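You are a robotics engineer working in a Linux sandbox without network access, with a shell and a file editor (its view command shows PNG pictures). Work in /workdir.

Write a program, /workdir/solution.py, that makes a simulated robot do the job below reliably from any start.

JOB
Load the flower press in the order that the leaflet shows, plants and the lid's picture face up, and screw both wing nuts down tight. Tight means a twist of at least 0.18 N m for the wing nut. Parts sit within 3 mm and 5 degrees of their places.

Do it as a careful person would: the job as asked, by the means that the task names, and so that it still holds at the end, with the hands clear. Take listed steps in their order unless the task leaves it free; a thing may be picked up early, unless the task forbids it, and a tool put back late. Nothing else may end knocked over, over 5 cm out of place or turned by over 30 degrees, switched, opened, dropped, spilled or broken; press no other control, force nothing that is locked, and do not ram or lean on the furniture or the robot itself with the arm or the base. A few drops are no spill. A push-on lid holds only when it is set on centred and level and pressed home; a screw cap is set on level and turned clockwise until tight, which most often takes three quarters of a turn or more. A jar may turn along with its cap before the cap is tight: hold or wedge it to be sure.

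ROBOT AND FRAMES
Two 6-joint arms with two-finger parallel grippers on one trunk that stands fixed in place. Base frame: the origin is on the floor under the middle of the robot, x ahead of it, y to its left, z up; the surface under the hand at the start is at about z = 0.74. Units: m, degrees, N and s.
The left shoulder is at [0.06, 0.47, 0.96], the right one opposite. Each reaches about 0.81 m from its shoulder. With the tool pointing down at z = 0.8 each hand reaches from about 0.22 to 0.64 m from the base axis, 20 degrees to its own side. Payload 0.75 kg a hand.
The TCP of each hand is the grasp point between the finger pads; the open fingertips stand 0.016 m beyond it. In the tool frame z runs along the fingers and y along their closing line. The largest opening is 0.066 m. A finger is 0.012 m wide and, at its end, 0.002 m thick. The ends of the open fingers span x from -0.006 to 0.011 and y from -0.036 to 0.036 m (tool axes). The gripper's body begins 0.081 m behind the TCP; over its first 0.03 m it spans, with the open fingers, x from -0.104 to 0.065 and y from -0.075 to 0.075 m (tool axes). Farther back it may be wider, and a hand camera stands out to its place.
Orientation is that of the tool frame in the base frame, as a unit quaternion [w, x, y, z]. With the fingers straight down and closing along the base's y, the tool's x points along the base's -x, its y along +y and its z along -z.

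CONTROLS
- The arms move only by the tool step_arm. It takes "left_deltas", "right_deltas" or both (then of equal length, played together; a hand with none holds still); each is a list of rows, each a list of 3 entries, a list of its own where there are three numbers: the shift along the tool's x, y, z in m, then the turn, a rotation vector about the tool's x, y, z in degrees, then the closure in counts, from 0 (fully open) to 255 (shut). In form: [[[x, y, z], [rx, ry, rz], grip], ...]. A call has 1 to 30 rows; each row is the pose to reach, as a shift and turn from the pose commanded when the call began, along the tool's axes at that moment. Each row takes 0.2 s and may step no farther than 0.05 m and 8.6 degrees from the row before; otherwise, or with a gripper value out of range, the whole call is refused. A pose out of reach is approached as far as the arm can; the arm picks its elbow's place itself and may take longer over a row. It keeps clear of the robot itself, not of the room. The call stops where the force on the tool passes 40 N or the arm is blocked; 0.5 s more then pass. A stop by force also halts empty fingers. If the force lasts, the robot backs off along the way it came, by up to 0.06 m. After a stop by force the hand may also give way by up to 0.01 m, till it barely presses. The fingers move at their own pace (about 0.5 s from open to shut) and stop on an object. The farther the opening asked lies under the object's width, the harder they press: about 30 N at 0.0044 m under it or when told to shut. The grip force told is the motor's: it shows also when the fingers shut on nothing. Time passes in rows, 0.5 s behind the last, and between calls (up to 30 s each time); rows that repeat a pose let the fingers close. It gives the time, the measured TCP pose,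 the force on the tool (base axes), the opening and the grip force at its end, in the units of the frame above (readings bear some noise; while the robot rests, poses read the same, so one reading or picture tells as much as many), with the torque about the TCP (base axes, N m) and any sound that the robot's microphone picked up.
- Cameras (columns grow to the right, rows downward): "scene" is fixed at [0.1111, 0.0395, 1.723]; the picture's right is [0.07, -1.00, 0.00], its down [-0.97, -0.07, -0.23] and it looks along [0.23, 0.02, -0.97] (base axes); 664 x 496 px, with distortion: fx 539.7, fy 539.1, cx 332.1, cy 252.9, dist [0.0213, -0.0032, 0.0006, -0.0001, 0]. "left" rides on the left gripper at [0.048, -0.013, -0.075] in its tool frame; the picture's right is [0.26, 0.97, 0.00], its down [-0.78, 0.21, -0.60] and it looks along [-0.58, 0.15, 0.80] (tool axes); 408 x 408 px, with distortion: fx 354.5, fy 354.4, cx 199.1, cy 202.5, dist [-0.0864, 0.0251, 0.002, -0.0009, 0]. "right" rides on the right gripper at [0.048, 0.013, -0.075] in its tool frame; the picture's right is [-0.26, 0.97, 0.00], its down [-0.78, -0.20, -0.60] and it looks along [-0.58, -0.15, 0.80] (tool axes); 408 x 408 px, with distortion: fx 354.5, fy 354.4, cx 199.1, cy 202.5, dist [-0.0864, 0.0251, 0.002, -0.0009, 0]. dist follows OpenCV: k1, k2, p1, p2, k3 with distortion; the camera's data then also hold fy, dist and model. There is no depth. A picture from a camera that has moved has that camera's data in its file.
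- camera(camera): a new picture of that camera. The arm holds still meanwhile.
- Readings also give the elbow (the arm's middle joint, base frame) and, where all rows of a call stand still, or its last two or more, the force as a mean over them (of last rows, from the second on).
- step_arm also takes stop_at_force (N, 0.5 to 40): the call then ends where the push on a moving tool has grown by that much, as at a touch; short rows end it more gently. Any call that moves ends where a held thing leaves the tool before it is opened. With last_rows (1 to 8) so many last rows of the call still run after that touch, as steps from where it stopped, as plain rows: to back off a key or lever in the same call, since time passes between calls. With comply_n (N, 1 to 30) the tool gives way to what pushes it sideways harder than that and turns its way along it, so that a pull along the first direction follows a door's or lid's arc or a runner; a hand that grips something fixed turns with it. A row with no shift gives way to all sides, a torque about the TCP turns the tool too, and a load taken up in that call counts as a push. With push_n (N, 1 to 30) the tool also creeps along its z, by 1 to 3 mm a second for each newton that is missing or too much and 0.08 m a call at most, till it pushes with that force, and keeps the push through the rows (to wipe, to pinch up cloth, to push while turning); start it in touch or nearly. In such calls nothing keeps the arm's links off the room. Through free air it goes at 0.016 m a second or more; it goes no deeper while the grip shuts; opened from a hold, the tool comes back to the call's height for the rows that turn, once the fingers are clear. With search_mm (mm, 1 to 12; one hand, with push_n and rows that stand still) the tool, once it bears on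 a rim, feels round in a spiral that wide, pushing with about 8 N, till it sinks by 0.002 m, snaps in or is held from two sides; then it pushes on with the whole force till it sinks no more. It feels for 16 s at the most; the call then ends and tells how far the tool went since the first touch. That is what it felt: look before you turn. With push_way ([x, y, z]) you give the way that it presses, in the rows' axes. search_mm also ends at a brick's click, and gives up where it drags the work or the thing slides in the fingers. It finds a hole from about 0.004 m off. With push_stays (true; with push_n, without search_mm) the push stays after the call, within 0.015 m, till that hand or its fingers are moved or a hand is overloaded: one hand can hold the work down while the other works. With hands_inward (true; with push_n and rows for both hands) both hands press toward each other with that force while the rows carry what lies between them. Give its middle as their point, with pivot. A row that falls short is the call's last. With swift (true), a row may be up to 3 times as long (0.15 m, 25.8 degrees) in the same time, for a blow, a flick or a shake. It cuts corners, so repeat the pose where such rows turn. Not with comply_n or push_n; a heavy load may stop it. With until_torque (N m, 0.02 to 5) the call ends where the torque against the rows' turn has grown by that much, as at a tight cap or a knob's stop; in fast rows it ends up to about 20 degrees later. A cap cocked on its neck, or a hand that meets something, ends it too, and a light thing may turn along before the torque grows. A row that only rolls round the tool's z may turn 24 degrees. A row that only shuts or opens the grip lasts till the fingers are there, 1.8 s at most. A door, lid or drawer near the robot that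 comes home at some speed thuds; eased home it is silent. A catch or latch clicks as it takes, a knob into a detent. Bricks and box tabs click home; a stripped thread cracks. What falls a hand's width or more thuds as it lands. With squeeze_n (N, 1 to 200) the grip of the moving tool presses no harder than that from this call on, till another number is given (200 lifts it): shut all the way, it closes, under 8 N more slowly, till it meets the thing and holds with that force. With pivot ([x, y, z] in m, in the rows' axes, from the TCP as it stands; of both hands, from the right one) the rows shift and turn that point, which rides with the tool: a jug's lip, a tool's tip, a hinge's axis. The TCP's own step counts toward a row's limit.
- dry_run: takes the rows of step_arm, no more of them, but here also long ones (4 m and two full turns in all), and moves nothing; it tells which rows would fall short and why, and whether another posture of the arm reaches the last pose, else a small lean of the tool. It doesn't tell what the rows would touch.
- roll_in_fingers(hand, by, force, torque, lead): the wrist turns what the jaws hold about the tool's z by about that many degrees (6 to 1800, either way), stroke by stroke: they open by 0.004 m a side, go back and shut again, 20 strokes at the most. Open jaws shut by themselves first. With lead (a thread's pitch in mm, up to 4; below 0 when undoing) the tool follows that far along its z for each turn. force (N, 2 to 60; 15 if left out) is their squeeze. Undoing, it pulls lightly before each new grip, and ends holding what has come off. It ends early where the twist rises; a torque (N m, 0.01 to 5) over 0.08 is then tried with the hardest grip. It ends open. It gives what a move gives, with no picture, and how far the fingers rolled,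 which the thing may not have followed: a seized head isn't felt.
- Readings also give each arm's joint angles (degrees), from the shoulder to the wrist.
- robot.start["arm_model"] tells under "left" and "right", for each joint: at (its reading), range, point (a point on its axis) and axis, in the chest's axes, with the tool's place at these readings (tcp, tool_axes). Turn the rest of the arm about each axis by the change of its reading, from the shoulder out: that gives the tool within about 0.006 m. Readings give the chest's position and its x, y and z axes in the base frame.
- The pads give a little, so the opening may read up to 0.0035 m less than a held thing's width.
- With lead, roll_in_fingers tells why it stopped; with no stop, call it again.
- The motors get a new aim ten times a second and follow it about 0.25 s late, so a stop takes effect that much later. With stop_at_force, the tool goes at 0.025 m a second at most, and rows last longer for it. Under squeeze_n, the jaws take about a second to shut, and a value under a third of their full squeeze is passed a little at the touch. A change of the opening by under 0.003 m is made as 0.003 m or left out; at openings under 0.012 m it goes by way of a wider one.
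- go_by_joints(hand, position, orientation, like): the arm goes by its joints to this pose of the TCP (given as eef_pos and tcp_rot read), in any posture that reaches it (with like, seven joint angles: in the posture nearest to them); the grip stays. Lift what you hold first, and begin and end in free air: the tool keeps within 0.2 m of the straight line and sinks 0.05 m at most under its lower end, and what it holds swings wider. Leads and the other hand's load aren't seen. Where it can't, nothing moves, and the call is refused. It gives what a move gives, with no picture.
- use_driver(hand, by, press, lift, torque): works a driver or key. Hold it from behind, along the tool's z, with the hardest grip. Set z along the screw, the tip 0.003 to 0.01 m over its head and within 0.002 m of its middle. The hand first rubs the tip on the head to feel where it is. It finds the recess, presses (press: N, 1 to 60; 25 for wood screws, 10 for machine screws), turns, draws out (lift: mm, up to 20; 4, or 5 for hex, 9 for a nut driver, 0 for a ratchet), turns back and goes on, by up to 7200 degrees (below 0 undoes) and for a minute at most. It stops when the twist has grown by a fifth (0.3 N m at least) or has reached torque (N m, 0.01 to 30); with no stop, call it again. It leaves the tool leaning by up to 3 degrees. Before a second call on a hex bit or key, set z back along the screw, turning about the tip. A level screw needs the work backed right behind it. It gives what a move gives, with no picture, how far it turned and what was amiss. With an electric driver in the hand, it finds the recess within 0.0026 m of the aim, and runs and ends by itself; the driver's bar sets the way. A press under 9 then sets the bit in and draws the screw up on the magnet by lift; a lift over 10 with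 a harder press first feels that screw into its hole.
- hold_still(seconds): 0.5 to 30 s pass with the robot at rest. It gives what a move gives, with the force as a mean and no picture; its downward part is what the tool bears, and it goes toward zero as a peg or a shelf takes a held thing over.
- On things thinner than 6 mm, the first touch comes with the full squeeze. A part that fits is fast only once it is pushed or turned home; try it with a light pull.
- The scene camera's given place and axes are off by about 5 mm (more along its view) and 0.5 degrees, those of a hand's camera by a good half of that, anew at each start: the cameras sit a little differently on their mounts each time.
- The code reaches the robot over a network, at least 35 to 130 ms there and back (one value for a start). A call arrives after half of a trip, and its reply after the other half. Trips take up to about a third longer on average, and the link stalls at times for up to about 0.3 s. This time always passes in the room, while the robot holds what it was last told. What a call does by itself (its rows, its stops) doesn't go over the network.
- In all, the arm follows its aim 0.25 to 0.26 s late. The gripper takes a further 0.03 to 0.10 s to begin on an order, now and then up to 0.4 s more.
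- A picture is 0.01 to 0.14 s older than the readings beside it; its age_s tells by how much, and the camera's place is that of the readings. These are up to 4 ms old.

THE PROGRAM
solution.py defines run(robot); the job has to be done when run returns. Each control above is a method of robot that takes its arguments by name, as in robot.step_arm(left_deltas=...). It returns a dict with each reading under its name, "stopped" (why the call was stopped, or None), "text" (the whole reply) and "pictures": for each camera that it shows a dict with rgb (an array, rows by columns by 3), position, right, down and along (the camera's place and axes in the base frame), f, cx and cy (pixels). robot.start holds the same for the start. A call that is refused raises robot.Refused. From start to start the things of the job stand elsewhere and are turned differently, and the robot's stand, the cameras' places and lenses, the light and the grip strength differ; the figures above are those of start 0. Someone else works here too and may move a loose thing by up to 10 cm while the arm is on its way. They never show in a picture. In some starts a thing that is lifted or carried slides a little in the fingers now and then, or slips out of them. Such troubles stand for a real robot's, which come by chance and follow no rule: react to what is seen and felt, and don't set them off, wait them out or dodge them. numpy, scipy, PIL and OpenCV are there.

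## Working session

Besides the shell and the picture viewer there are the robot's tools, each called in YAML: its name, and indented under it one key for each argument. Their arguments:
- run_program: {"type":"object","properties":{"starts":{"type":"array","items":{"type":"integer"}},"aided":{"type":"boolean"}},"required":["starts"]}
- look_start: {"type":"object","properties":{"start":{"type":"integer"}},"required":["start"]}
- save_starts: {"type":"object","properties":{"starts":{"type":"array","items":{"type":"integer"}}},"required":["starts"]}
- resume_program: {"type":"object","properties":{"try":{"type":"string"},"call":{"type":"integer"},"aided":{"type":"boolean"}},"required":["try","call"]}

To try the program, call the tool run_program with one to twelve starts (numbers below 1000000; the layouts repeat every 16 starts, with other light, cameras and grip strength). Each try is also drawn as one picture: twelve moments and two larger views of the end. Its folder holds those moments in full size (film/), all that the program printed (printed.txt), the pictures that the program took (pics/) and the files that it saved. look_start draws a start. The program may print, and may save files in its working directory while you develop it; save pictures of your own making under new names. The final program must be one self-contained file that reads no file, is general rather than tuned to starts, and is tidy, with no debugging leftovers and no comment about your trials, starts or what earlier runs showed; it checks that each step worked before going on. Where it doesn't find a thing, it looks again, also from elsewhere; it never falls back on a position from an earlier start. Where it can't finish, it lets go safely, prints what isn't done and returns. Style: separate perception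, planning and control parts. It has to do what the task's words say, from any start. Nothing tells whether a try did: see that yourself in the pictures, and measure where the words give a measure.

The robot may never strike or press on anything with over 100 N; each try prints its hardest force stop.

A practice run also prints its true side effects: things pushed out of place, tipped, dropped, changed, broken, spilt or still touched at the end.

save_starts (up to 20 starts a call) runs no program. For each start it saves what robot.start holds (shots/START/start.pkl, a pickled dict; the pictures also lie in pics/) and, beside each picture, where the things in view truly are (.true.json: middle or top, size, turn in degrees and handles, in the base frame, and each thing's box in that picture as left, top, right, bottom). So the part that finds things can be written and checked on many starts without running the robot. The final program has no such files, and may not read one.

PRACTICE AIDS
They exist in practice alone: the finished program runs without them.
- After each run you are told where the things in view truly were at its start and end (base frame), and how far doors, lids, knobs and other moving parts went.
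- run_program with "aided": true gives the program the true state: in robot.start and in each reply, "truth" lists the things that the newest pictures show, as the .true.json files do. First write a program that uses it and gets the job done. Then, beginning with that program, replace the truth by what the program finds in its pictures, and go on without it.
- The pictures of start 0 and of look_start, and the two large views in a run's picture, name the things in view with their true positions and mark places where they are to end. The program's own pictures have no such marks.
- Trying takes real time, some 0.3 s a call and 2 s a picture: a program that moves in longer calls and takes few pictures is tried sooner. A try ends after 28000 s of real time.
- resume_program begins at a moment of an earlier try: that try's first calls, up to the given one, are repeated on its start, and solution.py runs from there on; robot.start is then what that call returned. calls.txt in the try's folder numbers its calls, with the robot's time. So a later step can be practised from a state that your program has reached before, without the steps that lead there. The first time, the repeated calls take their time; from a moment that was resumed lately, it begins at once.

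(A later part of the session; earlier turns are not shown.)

```bash
cd /workdir; grep -v " pic \|  aim " runs/043_start24/log.txt | cut -c1-150 | awk '/ twist /{n++; if(n%4 && $4<0.17) next} {print}'
```

```text
 722 1717    vs base[-2  1  0] y1 t0/0
 724 1720    vs base[-2  1  0] y1 t0/0
 731 1726  clasped tw -0.04 wind 108.9 gap 14.8 F [1.5, -0.6, 6.0] z786.4 base [523. 142.] y-85 nut z796 rel 347 lid z780 t0
 731 1726  STROKE left 1
 736 1733    twist 0.09 wind 82 gap 14.8 z785.7 [-1.3, 0.8, 8.7] base [523. 142.] y-85 nut z796 rel 320 lid z780 t0
 740 1738    twist 0.11 wind 54 gap 14.8 z785.7 [-1.6, -0.1, 8.9] base [522. 142.] y-85 nut z796 rel 292 lid z780 t0
 744 1742    twist 0.13 wind 27 gap 14.8 z785.7 [0.6, -0.2, 9.8] base [522. 143.] y-85 nut z796 rel 264 lid z780 t0
 748 1747    twist 0.12 wind -1 gap 14.8 z785.4 [1.9, -1.0, 11.7] base [522. 143.] y-85 nut z796 rel 236 lid z780 t0
 752 1752    twist 0.15 wind -28 gap 14.8 z785.3 [0.4, -1.5, 9.7] base [522. 143.] y-85 nut z796 rel 209 lid z780 t0
 756 1757    twist 0.14 wind -57 gap 14.8 z785.1 [1.1, -1.0, 11.7] base [522. 143.] y-85 nut z796 rel 182 lid z779 t0
 759 1761    twist 0.41 wind -77 gap 14.0 z785.0 [1.6, -2.9, 12.2] base [522. 143.] y-85 nut z796 rel 182 lid z779 t0
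 760 1762    twist 0.35 wind -80 gap 14.0 z785.1 [-0.1, -1.1, 14.1] base [519. 142.] y-87 nut z796 rel 182 lid z779 t0
 761 1763  -> True
 761 1763  unpushed tw 0.17 wind -79.8 gap 14.0 F [-0.5, -1.2, 2.7] z785.7 base [519. 142.] y-88 nut z796 rel 182 lid z780 t0
 762 1766  held tw 0.16 wind -79.9 gap 14.0 F [-0.1, -1.1, 0.4] z785.7 base [519. 143.] y-88 nut z796 rel 182 lid z780 t0
 763 1767  open tw 0.03 wind -80.5 gap 56.4 F [-0.3, -0.2, -0.4] z786.7 base [511. 148.] y-84 nut z796 rel 186 lid z780 t0
 764 1771  still tw 0.03 wind -80.5 gap 56.4 F [-1.0, 1.0, 0.3] z787.0 base [511. 148.] y-84 nut z796 rel 186 lid z780 t0
 765 1773  risen tw -0.03 wind -80.6 gap 56.4 F [0.3, -0.1, -1.0] z835.4 base [511. 148.] y-84 nut z796 rel 186 lid z780 t0
 767 1780  wait tw -0.01 wind -80.6 gap 56.4 F [0.2, -1.4, -2.3] z837.9 base [511. 148.] y-84 nut z796 rel 186 lid z780 t0
 768 1786  wait tw 0.01 wind -80.6 gap 56.4 F [0.7, -0.6, -1.3] z839.7 base [511. 148.] y-84 nut z796 rel 186 lid z780 t0
 769 1793  wait tw 0.05 wind -80.6 gap 56.4 F [0.1, -0.6, -1.2] z841.6 base [511. 148.] y-84 nut z796 rel 186 lid z780 t0
 770 1800  wait tw 0.03 wind -80.6 gap 56.4 F [-0.1, -0.7, -0.6] z842.7 base [511. 148.] y-84 nut z796 rel 186 lid z780 t0
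 771 1806  wait tw 0.00 wind -80.6 gap 56.4 F [0.0, 0.1, -0.5] z843.5 base [511. 148.] y-84 nut z796 rel 186 lid z780 t0
 772 1813  wait tw 0.01 wind -80.6 gap 56.4 F [-0.3, -0.2, -1.2] z844.4 base [511. 148.] y-84 nut z796 rel 186 lid z780 t0
 773 1819  wait tw 0.01 wind -80.6 gap 56.4 F [0.8, -0.5, 0.8] z844.9 base [511. 148.] y-84 nut z796 rel 186 lid z780 t0
 774 1826  wait tw 0.03 wind -80.6 gap 56.4 F [0.5, -0.7, 0.6] z845.0 base [511. 148.] y-84 nut z796 rel 186 lid z780 t0
 778 1836  FIND_PRESS 
 778 1836  -> True
 778 1836  EXAMINE nut@[500 234 786] t0
 783 1844  => nut@[501 234 786] t0
 783 1844    vs nut[-2  1  0] y1 t0/0
 788 1854    vs base[-2  1  0] y1 t0/0
 790 1857    vs base[-2  1  0] y1 t0/0
 800 1867  clasped tw 0.00 wind 130.5 gap 14.8 F [1.5, -1.7, -0.3] z786.8 base [511. 148.] y-84 nut z796 rel 187 lid z780 t0
 800 1867  STROKE left 1
 805 1874    twist 0.29 wind 103 gap 14.0 z785.6 [-1.9, -0.2, 8.5] base [503. 149.] y-88 nut z796 rel 187 lid z780 t0
 806 1875    twist 0.33 wind 101 gap 14.0 z785.5 [-1.3, 0.7, 12.0] base [501. 149.] y-90 nut z796 rel 187 lid z780 t0
 807 1876    twist 0.35 wind 99 gap 14.0 z785.4 [-2.6, 1.4, 13.9] base [498. 150.] y-91 nut z796 rel 187 lid z780 t0
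 809 1878    twist 0.28 wind 90 gap 14.0 z785.2 [-1.5, 1.0, 11.5] base [492. 151.] y-96 nut z796 rel 182 lid z779 t0
 810 1880    twist 0.35 wind 88 gap 14.0 z785.1 [-2.6, 1.2, 11.9] base [490. 152.] y-97 nut z796 rel 182 lid z779 t0
 811 1881    twist 0.39 wind 86 gap 14.0 z785.0 [-1.9, 1.2, 15.1] base [488. 153.] y-99 nut z796 rel 182 lid z779 t0
 812 1882    twist 0.39 wind 84 gap 14.0 z784.8 [-1.9, 2.2, 18.0] base [485. 154.] y-101 nut z796 rel 182 lid z779 t0
 813 1883    twist 0.33 wind 82 gap 14.0 z784.7 [-3.4, 2.0, 18.8] base [482. 155.] y-103 nut z796 rel 182 lid z779 t0
 814 1885    twist 0.48 wind 80 gap 14.4 z784.6 [-1.9, 2.2, 21.5] base [481. 156.] y-104 nut z796 rel 182 lid z779 t0
 815 1886    twist 0.40 wind 78 gap 14.4 z784.7 [-3.5, 3.3, 21.2] base [478. 157.] y-107 nut z796 rel 182 lid z779 t0
 816 1887    twist 0.49 wind 76 gap 14.4 z784.7 [-5.1, 2.9, 21.8] base [475. 159.] y-109 nut z796 rel 182 lid z779 t1
 817 1888    twist 0.48 wind 74 gap 14.4 z784.7 [-3.8, 3.5, 22.4] base [474. 160.] y-110 nut z796 rel 182 lid z779 t1
 818 1889  -> True
 818 1889  unpushed tw 0.06 wind 73.6 gap 14.0 F [-2.3, 1.9, -0.2] z786.2 base [473. 160.] y-112 nut z796 rel 182 lid z780 t0
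 819 1892  held tw 0.06 wind 73.5 gap 14.0 F [-1.9, 1.5, 0.4] z786.2 base [474. 159.] y-112 nut z796 rel 182 lid z780 t0
 820 1894  open tw 0.00 wind 73.2 gap 56.4 F [-0.1, 0.3, 0.2] z786.4 base [473. 160.] y-112 nut z796 rel 182 lid z780 t0
 821 1897  still tw 0.00 wind 73.2 gap 56.4 F [-1.6, 1.2, 0.6] z786.6 base [471. 161.] y-111 nut z796 rel 183 lid z780 t0
 822 1899  risen tw -0.02 wind 73.2 gap 56.4 F [0.3, -0.2, -1.5] z833.9 base [470. 161.] y-111 nut z796 rel 184 lid z780 t0
 824 1906  wait tw 0.00 wind 73.2 gap 56.4 F [0.0, -0.1, -2.0] z836.3 base [468. 162.] y-109 nut z796 rel 184 lid z780 t0
 825 1913  wait tw -0.04 wind 73.3 gap 56.4 F [0.9, -0.5, -0.5] z838.0 base [467. 162.] y-107 nut z796 rel 185 lid z780 t0
 826 1920  wait tw 0.02 wind 73.3 gap 56.4 F [1.5, -1.1, -1.5] z839.6 base [467. 163.] y-106 nut z796 rel 186 lid z780 t0
 827 1926  wait tw -0.01 wind 73.3 gap 56.4 F [1.4, 0.3, -0.5] z840.2 base [466. 163.] y-104 nut z796 rel 187 lid z780 t0
 828 1933  wait tw -0.04 wind 73.3 gap 56.4 F [1.2, -0.6, -0.4] z841.0 base [466. 163.] y-102 nut z796 rel 187 lid z780 t0
 829 1940  wait tw -0.02 wind 73.4 gap 56.4 F [0.7, 0.6, -0.5] z841.8 base [465. 163.] y-100 nut z796 rel 187 lid z780 t0
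 830 1946  wait tw -0.02 wind 73.4 gap 56.4 F [0.0, -0.1, 0.5] z842.3 base [465. 164.] y-99 nut z796 rel 189 lid z780 t0
 831 1953  wait tw 0.00 wind 73.4 gap 56.4 F [0.4, 0.3, -0.4] z842.6 base [464. 164.] y-97 nut z796 rel 189 lid z780 t0
 834 1957  FIND_PRESS 
 834 1957  -> True
 834 1957  EXAMINE nut@[468 250 786] t0
 839 1964  => nut@[468 250 786] t0
 839 1964    vs nut[2 1 0] y-1 t0/0
 844 1976    vs base[-1  1  0] y1 t0/0
 846 1978    vs base[-1  1  0] y1 t0/0
 853 1985  clasped tw -0.08 wind 130.3 gap 14.8 F [-0.9, 0.1, 1.0] z786.6 base [461. 165.] y-92 nut z796 rel 196 lid z780 t0
 853 1985  STROKE left 1
 858 1992    twist 0.09 wind 102 gap 14.0 z785.0 [1.2, -1.3, 5.5] base [461. 165.] y-91 nut z796 rel 182 lid z779 t0
 859 1993    twist 0.22 wind 96 gap 14.0 z785.0 [0.0, 0.6, 7.9] base [461. 165.] y-91 nut z796 rel 182 lid z779 t0
 860 1994    twist 0.32 wind 89 gap 14.4 z785.2 [0.1, -0.4, 8.0] base [461. 165.] y-91 nut z796 rel 182 lid z779 t0
 861 1995    twist 0.50 wind 87 gap 14.8 z785.2 [0.9, 0.1, 9.8] base [461. 166.] y-91 nut z796 rel 182 lid z780 t0
 862 1996    twist 0.66 wind 85 gap 15.2 z785.1 [0.8, -0.7, 11.1] base [461. 166.] y-92 nut z796 rel 182 lid z780 t0
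 863 1998  -> True
 863 1998  unpushed tw 0.33 wind 84.1 gap 15.2 F [1.3, -1.0, -2.7] z785.6 base [460. 166.] y-93 nut z796 rel 182 lid z780 t0
 864 2000  held tw 0.30 wind 84.1 gap 14.8 F [0.8, -0.4, -2.5] z785.8 base [460. 166.] y-93 nut z796 rel 182 lid z780 t0
 865 2002  open tw 0.04 wind 83.6 gap 55.6 F [-0.1, 0.8, 0.2] z786.1 base [460. 166.] y-93 nut z796 rel 182 lid z780 t0
 866 2005  still tw 0.03 wind 83.6 gap 55.6 F [-2.1, 1.1, 0.6] z786.2 base [460. 166.] y-93 nut z796 rel 183 lid z780 t0
 867 2007  risen tw -0.04 wind 83.7 gap 55.6 F [0.1, -0.8, -1.6] z835.9 base [460. 166.] y-93 nut z796 rel 184 lid z780 t0
 869 2014  wait tw -0.03 wind 83.8 gap 55.6 F [-0.3, -0.1, -1.0] z838.1 base [461. 166.] y-94 nut z796 rel 219 lid z780 t0
 870 2021  wait tw 0.01 wind 83.8 gap 55.6 F [0.7, -0.1, -0.9] z839.3 base [462. 166.] y-94 nut z796 rel 247 lid z780 t0
 871 2027  wait tw -0.01 wind 83.8 gap 55.6 F [0.4, -0.7, -0.7] z840.5 base [464. 165.] y-95 nut z796 rel 274 lid z780 t0
 872 2034  wait tw 0.00 wind 83.8 gap 55.6 F [1.2, -0.6, -0.8] z841.4 base [464. 165.] y-95 nut z796 rel 282 lid z780 t0
 873 2040  wait tw 0.01 wind 83.8 gap 55.6 F [0.2, -0.1, -0.5] z842.0 base [464. 165.] y-95 nut z796 rel 282 lid z780 t0
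 874 2047  wait tw -0.02 wind 83.9 gap 55.6 F [0.1, 0.0, -0.6] z842.7 base [464. 165.] y-95 nut z796 rel 282 lid z780 t0
 875 2054  wait tw -0.02 wind 83.9 gap 55.6 F [1.3, -0.2, -1.1] z843.1 base [464. 165.] y-95 nut z796 rel 282 lid z780 t0
 876 2060  wait tw -0.01 wind 83.9 gap 55.6 F [0.8, -0.1, -0.6] z843.5 base [464. 165.] y-95 nut z796 rel 282 lid z780 t0
 879 2064  FIND_PRESS 
 879 2064  -> True
 879 2064  EXAMINE nut@[468 252 786] t0
 884 2073  => nut@[469 251 785] t0
 884 2073    vs nut[-1  0 -1] y1 t0/0
```

```bash
cd /workdir; grep -v " pic \|  aim " runs/040_start24/log.txt | awk '$1>=660 && $1<=850' | cut -c1-140 | grep -v "EXAMINE\|FIND_PRESS\|-> True" | head -90; grep -v " pic \|  aim " runs/040_start24/log.txt | awk '$1>=960' | cut -c1-140 | head -50
```

```text
 662 1534    STROKE left
 664 1549      twist 0.05 roll -89 gap 38.8 [1.7, -0.5, 0.6]
 664 1549    -> False
 666 1550      vs base[23 -3  0] y19 t0/0 nut[-2  0  0] y1 t1/0
 669 1557      vs base[23 -2  0] y18 t0/0 nut[-2  1  0] y0 t0/0
 671 1561    STROKE left
 673 1579      TEXT stopped in row 21 (left hand): the held thing left the tool; the commanded pose is now the measured one
 673 1579    TIGHTEN grip(left w40 lean0 x0 c0.0)
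 675 1581      twist 0.07 roll -89 gap 4.0 [-0.4, -0.4, 0.5]
 675 1581    -> False
 675 1581    !! the left hand does not hold what it should
 675 1581  PRINT Trying again, as the left hand does not hold what it should
 675 1581  RECOVER
 681 1591  SURVEY
 705 1661  => base@[522 152 758] t0 nut@[367 120 746] t2 nut@[515 228 786] t2
 705 1661    vs nut[-1  0  0] y2 t2/0 nut[-2  2  0] y1 t2/0
 712 1697  => nut@[366 120 746] t0
 712 1697    vs nut[-1 -1  0] y1 t0/0
 717 1707  => nut@[515 228 786] t1
 717 1707    vs nut[-2  2  0] y1 t1/0
 717 1707  SCREW_DOWN 0 left
 722 1719      vs base[-2  1  0] y1 t0/0
 724 1721      vs base[-2  1  0] y1 t0/0
 729 1725      vs base[-2  1  0] y1 t0/0 nut[-2  2  1] y1 t1/0
 730 1728    STROKE left
 731 1737      TEXT stopped in row 24 (left hand): the torque grew by the amount asked; the commanded pose is now the measured one
 731 1737    TIGHTEN grip(left w40 lean0 x0 c0.0)
 733 1739      twist 0.17 roll -66 gap 38.4 [0.0, -0.5, -0.5]
 734 1740      twist 0.14 roll -71 gap 38.4 [0.2, -0.5, 0.0]
 735 1742      twist 0.08 roll -74 gap 38.4 [2.3, -1.1, 0.6]
 736 1743      twist 0.12 roll -78 gap 38.4 [2.5, -0.8, 2.8]
 737 1744      twist 0.12 roll -82 gap 38.4 [3.0, -1.8, 3.0]
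 738 1745      twist 0.21 roll -86 gap 38.4 [0.7, -2.1, 0.1]
 739 1746      twist 0.13 roll -90 gap 38.4 [2.3, -1.3, 1.1]
 740 1748      twist 0.28 roll -94 gap 38.4 [3.8, -2.7, 0.4]
 741 1749      twist 0.23 roll -99 gap 38.4 [4.3, -2.9, 0.7]
 742 1750      twist 0.10 roll -103 gap 38.4 [2.8, -2.1, 1.9]
 743 1751      twist 0.15 roll -107 gap 38.4 [2.9, -2.2, 0.1]
 744 1752      twist 0.22 roll -111 gap 37.6 [3.3, -1.8, -0.5]
 744 1752    -> False
 746 1754      vs base[ 60 -19   0] y50 t0/0 nut[-1  0  0] y-1 t1/0
 749 1762      vs base[ 60 -19   0] y50 t0/0 nut[-1  1  0] y1 t1/0
 754 1770    STROKE left
 755 1771      TEXT stopped in row 3 (left hand): the torque grew by the amount asked; the commanded pose is now the measured one
 755 1771    TIGHTEN grip(left w40 lean0 x0 c0.0)
 757 1773      twist 0.26 roll 80 gap 38.4 [1.9, -2.1, -0.8]
 758 1775      twist 0.11 roll 76 gap 38.4 [-0.6, 1.0, -0.6]
 759 1776      twist 0.13 roll 72 gap 38.4 [0.8, -0.7, -1.5]
 760 1777      twist 0.30 roll 68 gap 38.4 [-1.7, -0.6, -2.3]
 761 1778      twist 0.25 roll 64 gap 38.4 [0.0, -0.8, 0.9]
 762 1779      twist 0.10 roll 60 gap 38.4 [-1.8, 0.3, -0.4]
 763 1781      twist 0.26 roll 56 gap 38.4 [-2.5, -1.6, -1.7]
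 764 1782      twist 0.11 roll 52 gap 38.4 [-0.8, -0.2, -0.6]
 765 1783      twist 0.06 roll 47 gap 38.0 [-0.1, -0.4, -0.1]
 766 1784      twist 0.08 roll 44 gap 37.6 [-1.0, 0.0, -1.1]
 766 1784    -> False
 768 1786    _SEARCH base@[523 150 758] t0 [522.7 149.6 758. ] 
 768 1786      -> False
 768 1786    -> False
 768 1786      vs base[ 61 -16   0] y52 t0/0 nut[-2  6  0] y-17 t0/0
 768 1786    !! the base is not where it was
 768 1786  PRINT Trying again, as the base is not where it was
 768 1786  RECOVER
 774 1797  SURVEY
 796 1862  => base@[460 167 758] t0 nut@[361 121 746] t6 nut@[512 221 787] t2
 796 1862    vs nut[ 0 -1  0] y0 t6/0 nut[-2  2  1] y-0 t2/0
 802 1896  => nut@[361 122 746] t0
 802 1896    vs nut[ 0 -1  0] y-1 t0/0
 807 1905  => nut@[512 221 786] t1
 807 1905    vs nut[-2  2  0] y1 t1/0
 807 1905  SCREW_DOWN 0 left
 812 1914      vs base[-1  2  0] y1 t0/0
 814 1917      vs base[-1  2  0] y1 t0/0
 818 1920      vs base[-1  2  0] y1 t0/0 nut[-2  2  0] y1 t1/0
 819 1922    STROKE left
 820 1923      TEXT stopped in row 3 (left hand): the torque grew by the amount asked; the commanded pose is now the measured one
 820 1923    TIGHTEN grip(left w40 lean0 x0 c0.0)
 822 1926      twist 0.13 roll 56 gap 37.2 [-1.6, 1.1, -1.1]
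 823 1927      twist 0.09 roll 52 gap 37.2 [-3.7, 0.6, -1.2]
 824 1928      twist 0.10 roll 48 gap 37.2 [-1.3, 0.6, 0.3]
 825 1929      twist 0.12 roll 45 gap 37.2 [-1.3, 1.6, -0.7]
 826 1930      twist 0.08 roll 41 gap 37.2 [-2.3, 1.1, -1.6]
 827 1932      twist 0.07 roll 36 gap 37.2 [0.0, -0.6, -1.1]
 828 1933      twist 0.13 roll 33 gap 37.2 [-2.4, 0.0, -1.7]
 829 1934      twist 0.15 roll 29 gap 37.2 [-0.9, 0.5, -1.2]
 830 1935      twist 0.14 roll 25 gap 37.2 [-2.9, 1.9, -1.4]
 831 1936      twist 0.14 roll 21 gap 37.2 [-2.2, 1.9, -2.6]
 832 1938      twist 0.16 roll 17 gap 37.2 [-2.4, 1.3, -0.4]
 833 1939      twist 0.23 roll 14 gap 37.2 [-2.2, 0.0, -1.6]
 834 1940      twist 0.22 roll 10 gap 37.2 [-0.4, -1.3, -1.7]
 961 2256      vs base[-7  6  0] y0 t0/0 nut[-6  6  0] y1 t0/0
 962 2258    STROKE left
 964 2272      twist 0.04 roll -90 gap 38.8 [1.1, -3.9, 0.0]
 964 2272    -> False
 966 2273      vs base[-7  7  0] y0 t0/0 nut[-6  6 -1] y1 t1/0
 969 2280      vs base[-7  7  0] y0 t0/0 nut[-6  7 -1] y1 t0/0
 972 2285    STROKE left
 974 2295      twist 0.07 roll -90 gap 38.8 [1.5, -1.1, -2.8]
 974 2295    -> False
 976 2297      vs base[-6  6  0] y0 t0/0 nut[-6  6 -1] y1 t1/0
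 979 2304      vs base[-7  7  0] y0 t0/0 nut[-6  7  0] y1 t1/0
 983 2310    STROKE left
 984 2313      TEXT stopped in row 7 (left hand): the torque grew by the amount asked; the commanded pose is now the measured one
 984 2313    -> True
 984 2313    TIGHTEN grip(left w40 lean0 x0 c0.0)
 986 2315      twist 0.12 roll 62 gap 38.4 [0.1, 0.6, -0.6]
 987 2317      twist 0.08 roll 58 gap 38.4 [-2.4, 1.3, 0.2]
 988 2318      twist 0.05 roll 54 gap 38.4 [-3.1, 2.3, 0.6]
 989 2319      twist 0.11 roll 50 gap 38.4 [-3.0, 3.2, 0.1]
 990 2320      twist 0.14 roll 46 gap 38.4 [-1.7, 2.2, 0.1]
 991 2321      twist 0.10 roll 42 gap 38.4 [-2.9, 2.0, 0.3]
 992 2323      twist 0.08 roll 38 gap 38.4 [-3.4, 2.2, -0.6]
 993 2324      twist 0.13 roll 34 gap 38.4 [-3.3, 3.4, 0.0]
 994 2325      twist 0.22 roll 30 gap 38.4 [-4.3, 2.3, 0.6]
 995 2326      twist 0.24 roll 26 gap 38.4 [-2.9, 1.0, 0.4]
 996 2327      twist 0.22 roll 22 gap 38.4 [-3.2, 2.6, -0.1]
 997 2329      twist 0.36 roll 19 gap 38.4 [-3.1, 1.8, -0.5]
 998 2330      twist 0.51 roll 15 gap 38.4 [-3.8, 2.4, 0.9]
 998 2330    -> True
1004 2339    FIND_PRESS 
1004 2339    -> True
1005 2339    _SEARCH nut@[408 124 786] t0 [408.  123.9 786. ] 
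1005 2339    -> True
1005 2339      vs nut[-8  4  0] y1 t2/0
1005 2339  SLIDE_PRESS [0. 0. 0.]
1010 2356    _SEARCH base@[468 171 758] t0 [467.5 171.2 758. ] 
1010 2356      FIND_PRESS 
1010 2356      -> True
1010 2356    -> True
1010 2356      vs base[-5  8  0] y0 t0/0
1012 2364    _SEARCH base@[469 172 758] t0 [469.2 171.9 758. ] 
1012 2364      FIND_PRESS 
1012 2364      -> True
1012 2364    -> True
1012 2364      vs base[-5  8  0] y0 t0/0
1027 2393    FIND_PRESS 
1027 2393    -> True
1029 2405  PRINT The press is loaded and both wing nuts are tight.
1029 2405  PRINT calls 1029 robot s 2405 real s 3864 cpu 381
```

```bash
cd /workdir; for s in 17 18; do echo == $s; grep -v " pic \|  aim " runs/040_start$s/log.txt | grep "STROKE\|TEXT\|TIGHTEN\|PRINT\| twist " | awk '/STROKE/{n++} n>=10' | awk '/ twist /{printf "%s@%s ", $4,$6; next} {print ""; printf "%s ", substr($0,1,110)}' | grep -v "^$" | cut -c1-330 | head -40; echo; done; ls runs/040_start24/v08[4-9]*scene* runs/040_start24/v09*scene* runs/040_start24/v10*scene*
```

```text
== 17
 569 1314    STROKE left 
 570 1320      TEXT stopped in row 18 (left hand): the torque grew by the amount asked; the commanded pose is  
 570 1320    TIGHTEN grip(left w40 lean0 x0 c0.0) 0.19@21 0.27@18 0.29@14 0.36@10 0.35@6 0.37@2 0.39@-2 
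 585 1339  PRINT Trying again, as the nut binds before it is down 
 637 1480    STROKE left 
 638 1481      TEXT stopped in row 3 (left hand): the torque grew by the amount asked; the commanded pose is n 
 638 1481    TIGHTEN grip(left w40 lean0 x0 c0.0) 0.32@-4 0.45@-8 
 648 1494  PRINT Trying again, as the nut binds before it is down 
 701 1636    STROKE left 
 702 1636      TEXT stopped in row 3 (left hand): the torque grew by the amount asked; the commanded pose is n 
 702 1636    TIGHTEN grip(left w40 lean0 x0 c0.0) 0.13@-8 0.34@-12 0.30@-16 0.27@-20 0.24@-24 
 718 1662    STROKE left 
 719 1663      TEXT stopped in row 2 (left hand): the torque grew by the amount asked; the commanded pose is n 
 719 1663    TIGHTEN grip(left w40 lean0 x0 c0.0) 0.39@168 0.30@164 0.35@160 0.26@156 
 725 1670      TEXT stopped in row 3 (left hand): the held thing left the tool; the commanded pose is now the  
 725 1670  PRINT Trying again, as the left arm was stopped in row 3 (left hand): the held thing left the tool; 
 781 1823    STROKE left 
 782 1824      TEXT stopped in row 3 (left hand): the torque grew by the amount asked; the commanded pose is n 
 782 1824    TIGHTEN grip(left w40 lean0 x0 c0.0) 0.20@-13 0.31@-16 0.30@-20 0.28@-24 0.19@-28 
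 798 1850    STROKE left 
 799 1851      TEXT stopped in row 3 (left hand): the torque grew by the amount asked; the commanded pose is n 
 799 1851    TIGHTEN grip(left w40 lean0 x0 c0.0) 0.17@166 0.09@162 0.17@158 0.12@154 0.12@150 0.15@146 0.17@142 0.19@138 0.16@134 0.14@129 0.15@125 0.15@121 0.13@117 0.10@113 0.06@109 0.09@104 0.13@101 0.09@97 0.11@92 0.09@88 0.08@84 0.06@80 0.07@76 0.07@72 0.12@68 0.15@64 0.12@60 0.14@56 0.09@52 0.08@48 0.11@44 0.05@39 0.07@36
 848 1909    STROKE left 
 849 1910      TEXT stopped in row 3 (left hand): the torque grew by the amount asked; the commanded pose is n 
 849 1910    TIGHTEN grip(left w40 lean0 x0 c0.0) 0.14@10 0.28@7 0.21@3 0.19@-1 
 863 1928    STROKE left 
 864 1929      TEXT stopped in row 2 (left hand): the torque grew by the amount asked; the commanded pose is n 
 864 1929    TIGHTEN grip(left w40 lean0 x0 c0.0) 0.43@9 0.32@5 
 903 1991  PRINT Trying again, as the base is not where it was 
 907 2009    TEXT stops so far: 1, the hardest at 40 N stopped in row 11 (left hand): the force on the tool pa 
 907 2009    PRINT While letting go: the left arm was stopped in row 11 (left hand): the force on the tool pas 
 935 2085  PRINT Trying again, as the press is not to be seen 
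 963 2164  PRINT Trying again, as the press is not to be seen 
 990 2233  PRINT Trying again, as the press is not to be seen 
1018 2304  PRINT Trying again, as the press is not to be seen 
1045 2375  PRINT Trying again, as the press is not to be seen 
1053 2393  PRINT Not done: tighten the right wing nut; put the press back in its place. 
1053 2393  PRINT calls 1053 robot s 2393 real s 3173 cpu 377 

== 18
 967 2274    STROKE left 
 968 2279      TEXT stopped in row 11 (left hand): the torque grew by the amount asked; the commanded pose is  
 968 2279    TIGHTEN grip(left w40 lean0 x0 c0.0) 0.12@48 0.08@45 0.13@41 0.14@37 0.16@33 0.20@29 0.26@25 0.27@21 0.29@17 0.28@14 0.36@10 0.36@6 
1045 2420  PRINT Trying again, as the right arm cannot reach 
1050 2432    TEXT stopped in row 18 (right hand): the held thing left the tool; the commanded pose is now the  
1050 2432    PRINT While letting go: the right arm was stopped in row 18 (right hand): the held thing left the 
1077 2508  PRINT Trying again, as the press is not to be seen 
1104 2582  PRINT Trying again, as the press is not to be seen 
1131 2651  PRINT Trying again, as the press is not to be seen 
1158 2722  PRINT Trying again, as the press is not to be seen 
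1186 2797  PRINT Trying again, as the press is not to be seen 
1194 2814  PRINT Not done: tighten the right wing nut; put the press back in its place. 
1194 2814  PRINT calls 1194 robot s 2814 real s 3159 cpu 471 

runs/040_start24/v0848_scene.jpg
runs/040_start24/v0854_scene.jpg
runs/040_start24/v1004_scene.jpg
runs/040_start24/v1010_scene.jpg
runs/040_start24/v1027_scene.jpgls: cannot access 'runs/040_start24/v09*scene*': No such file or directory
```

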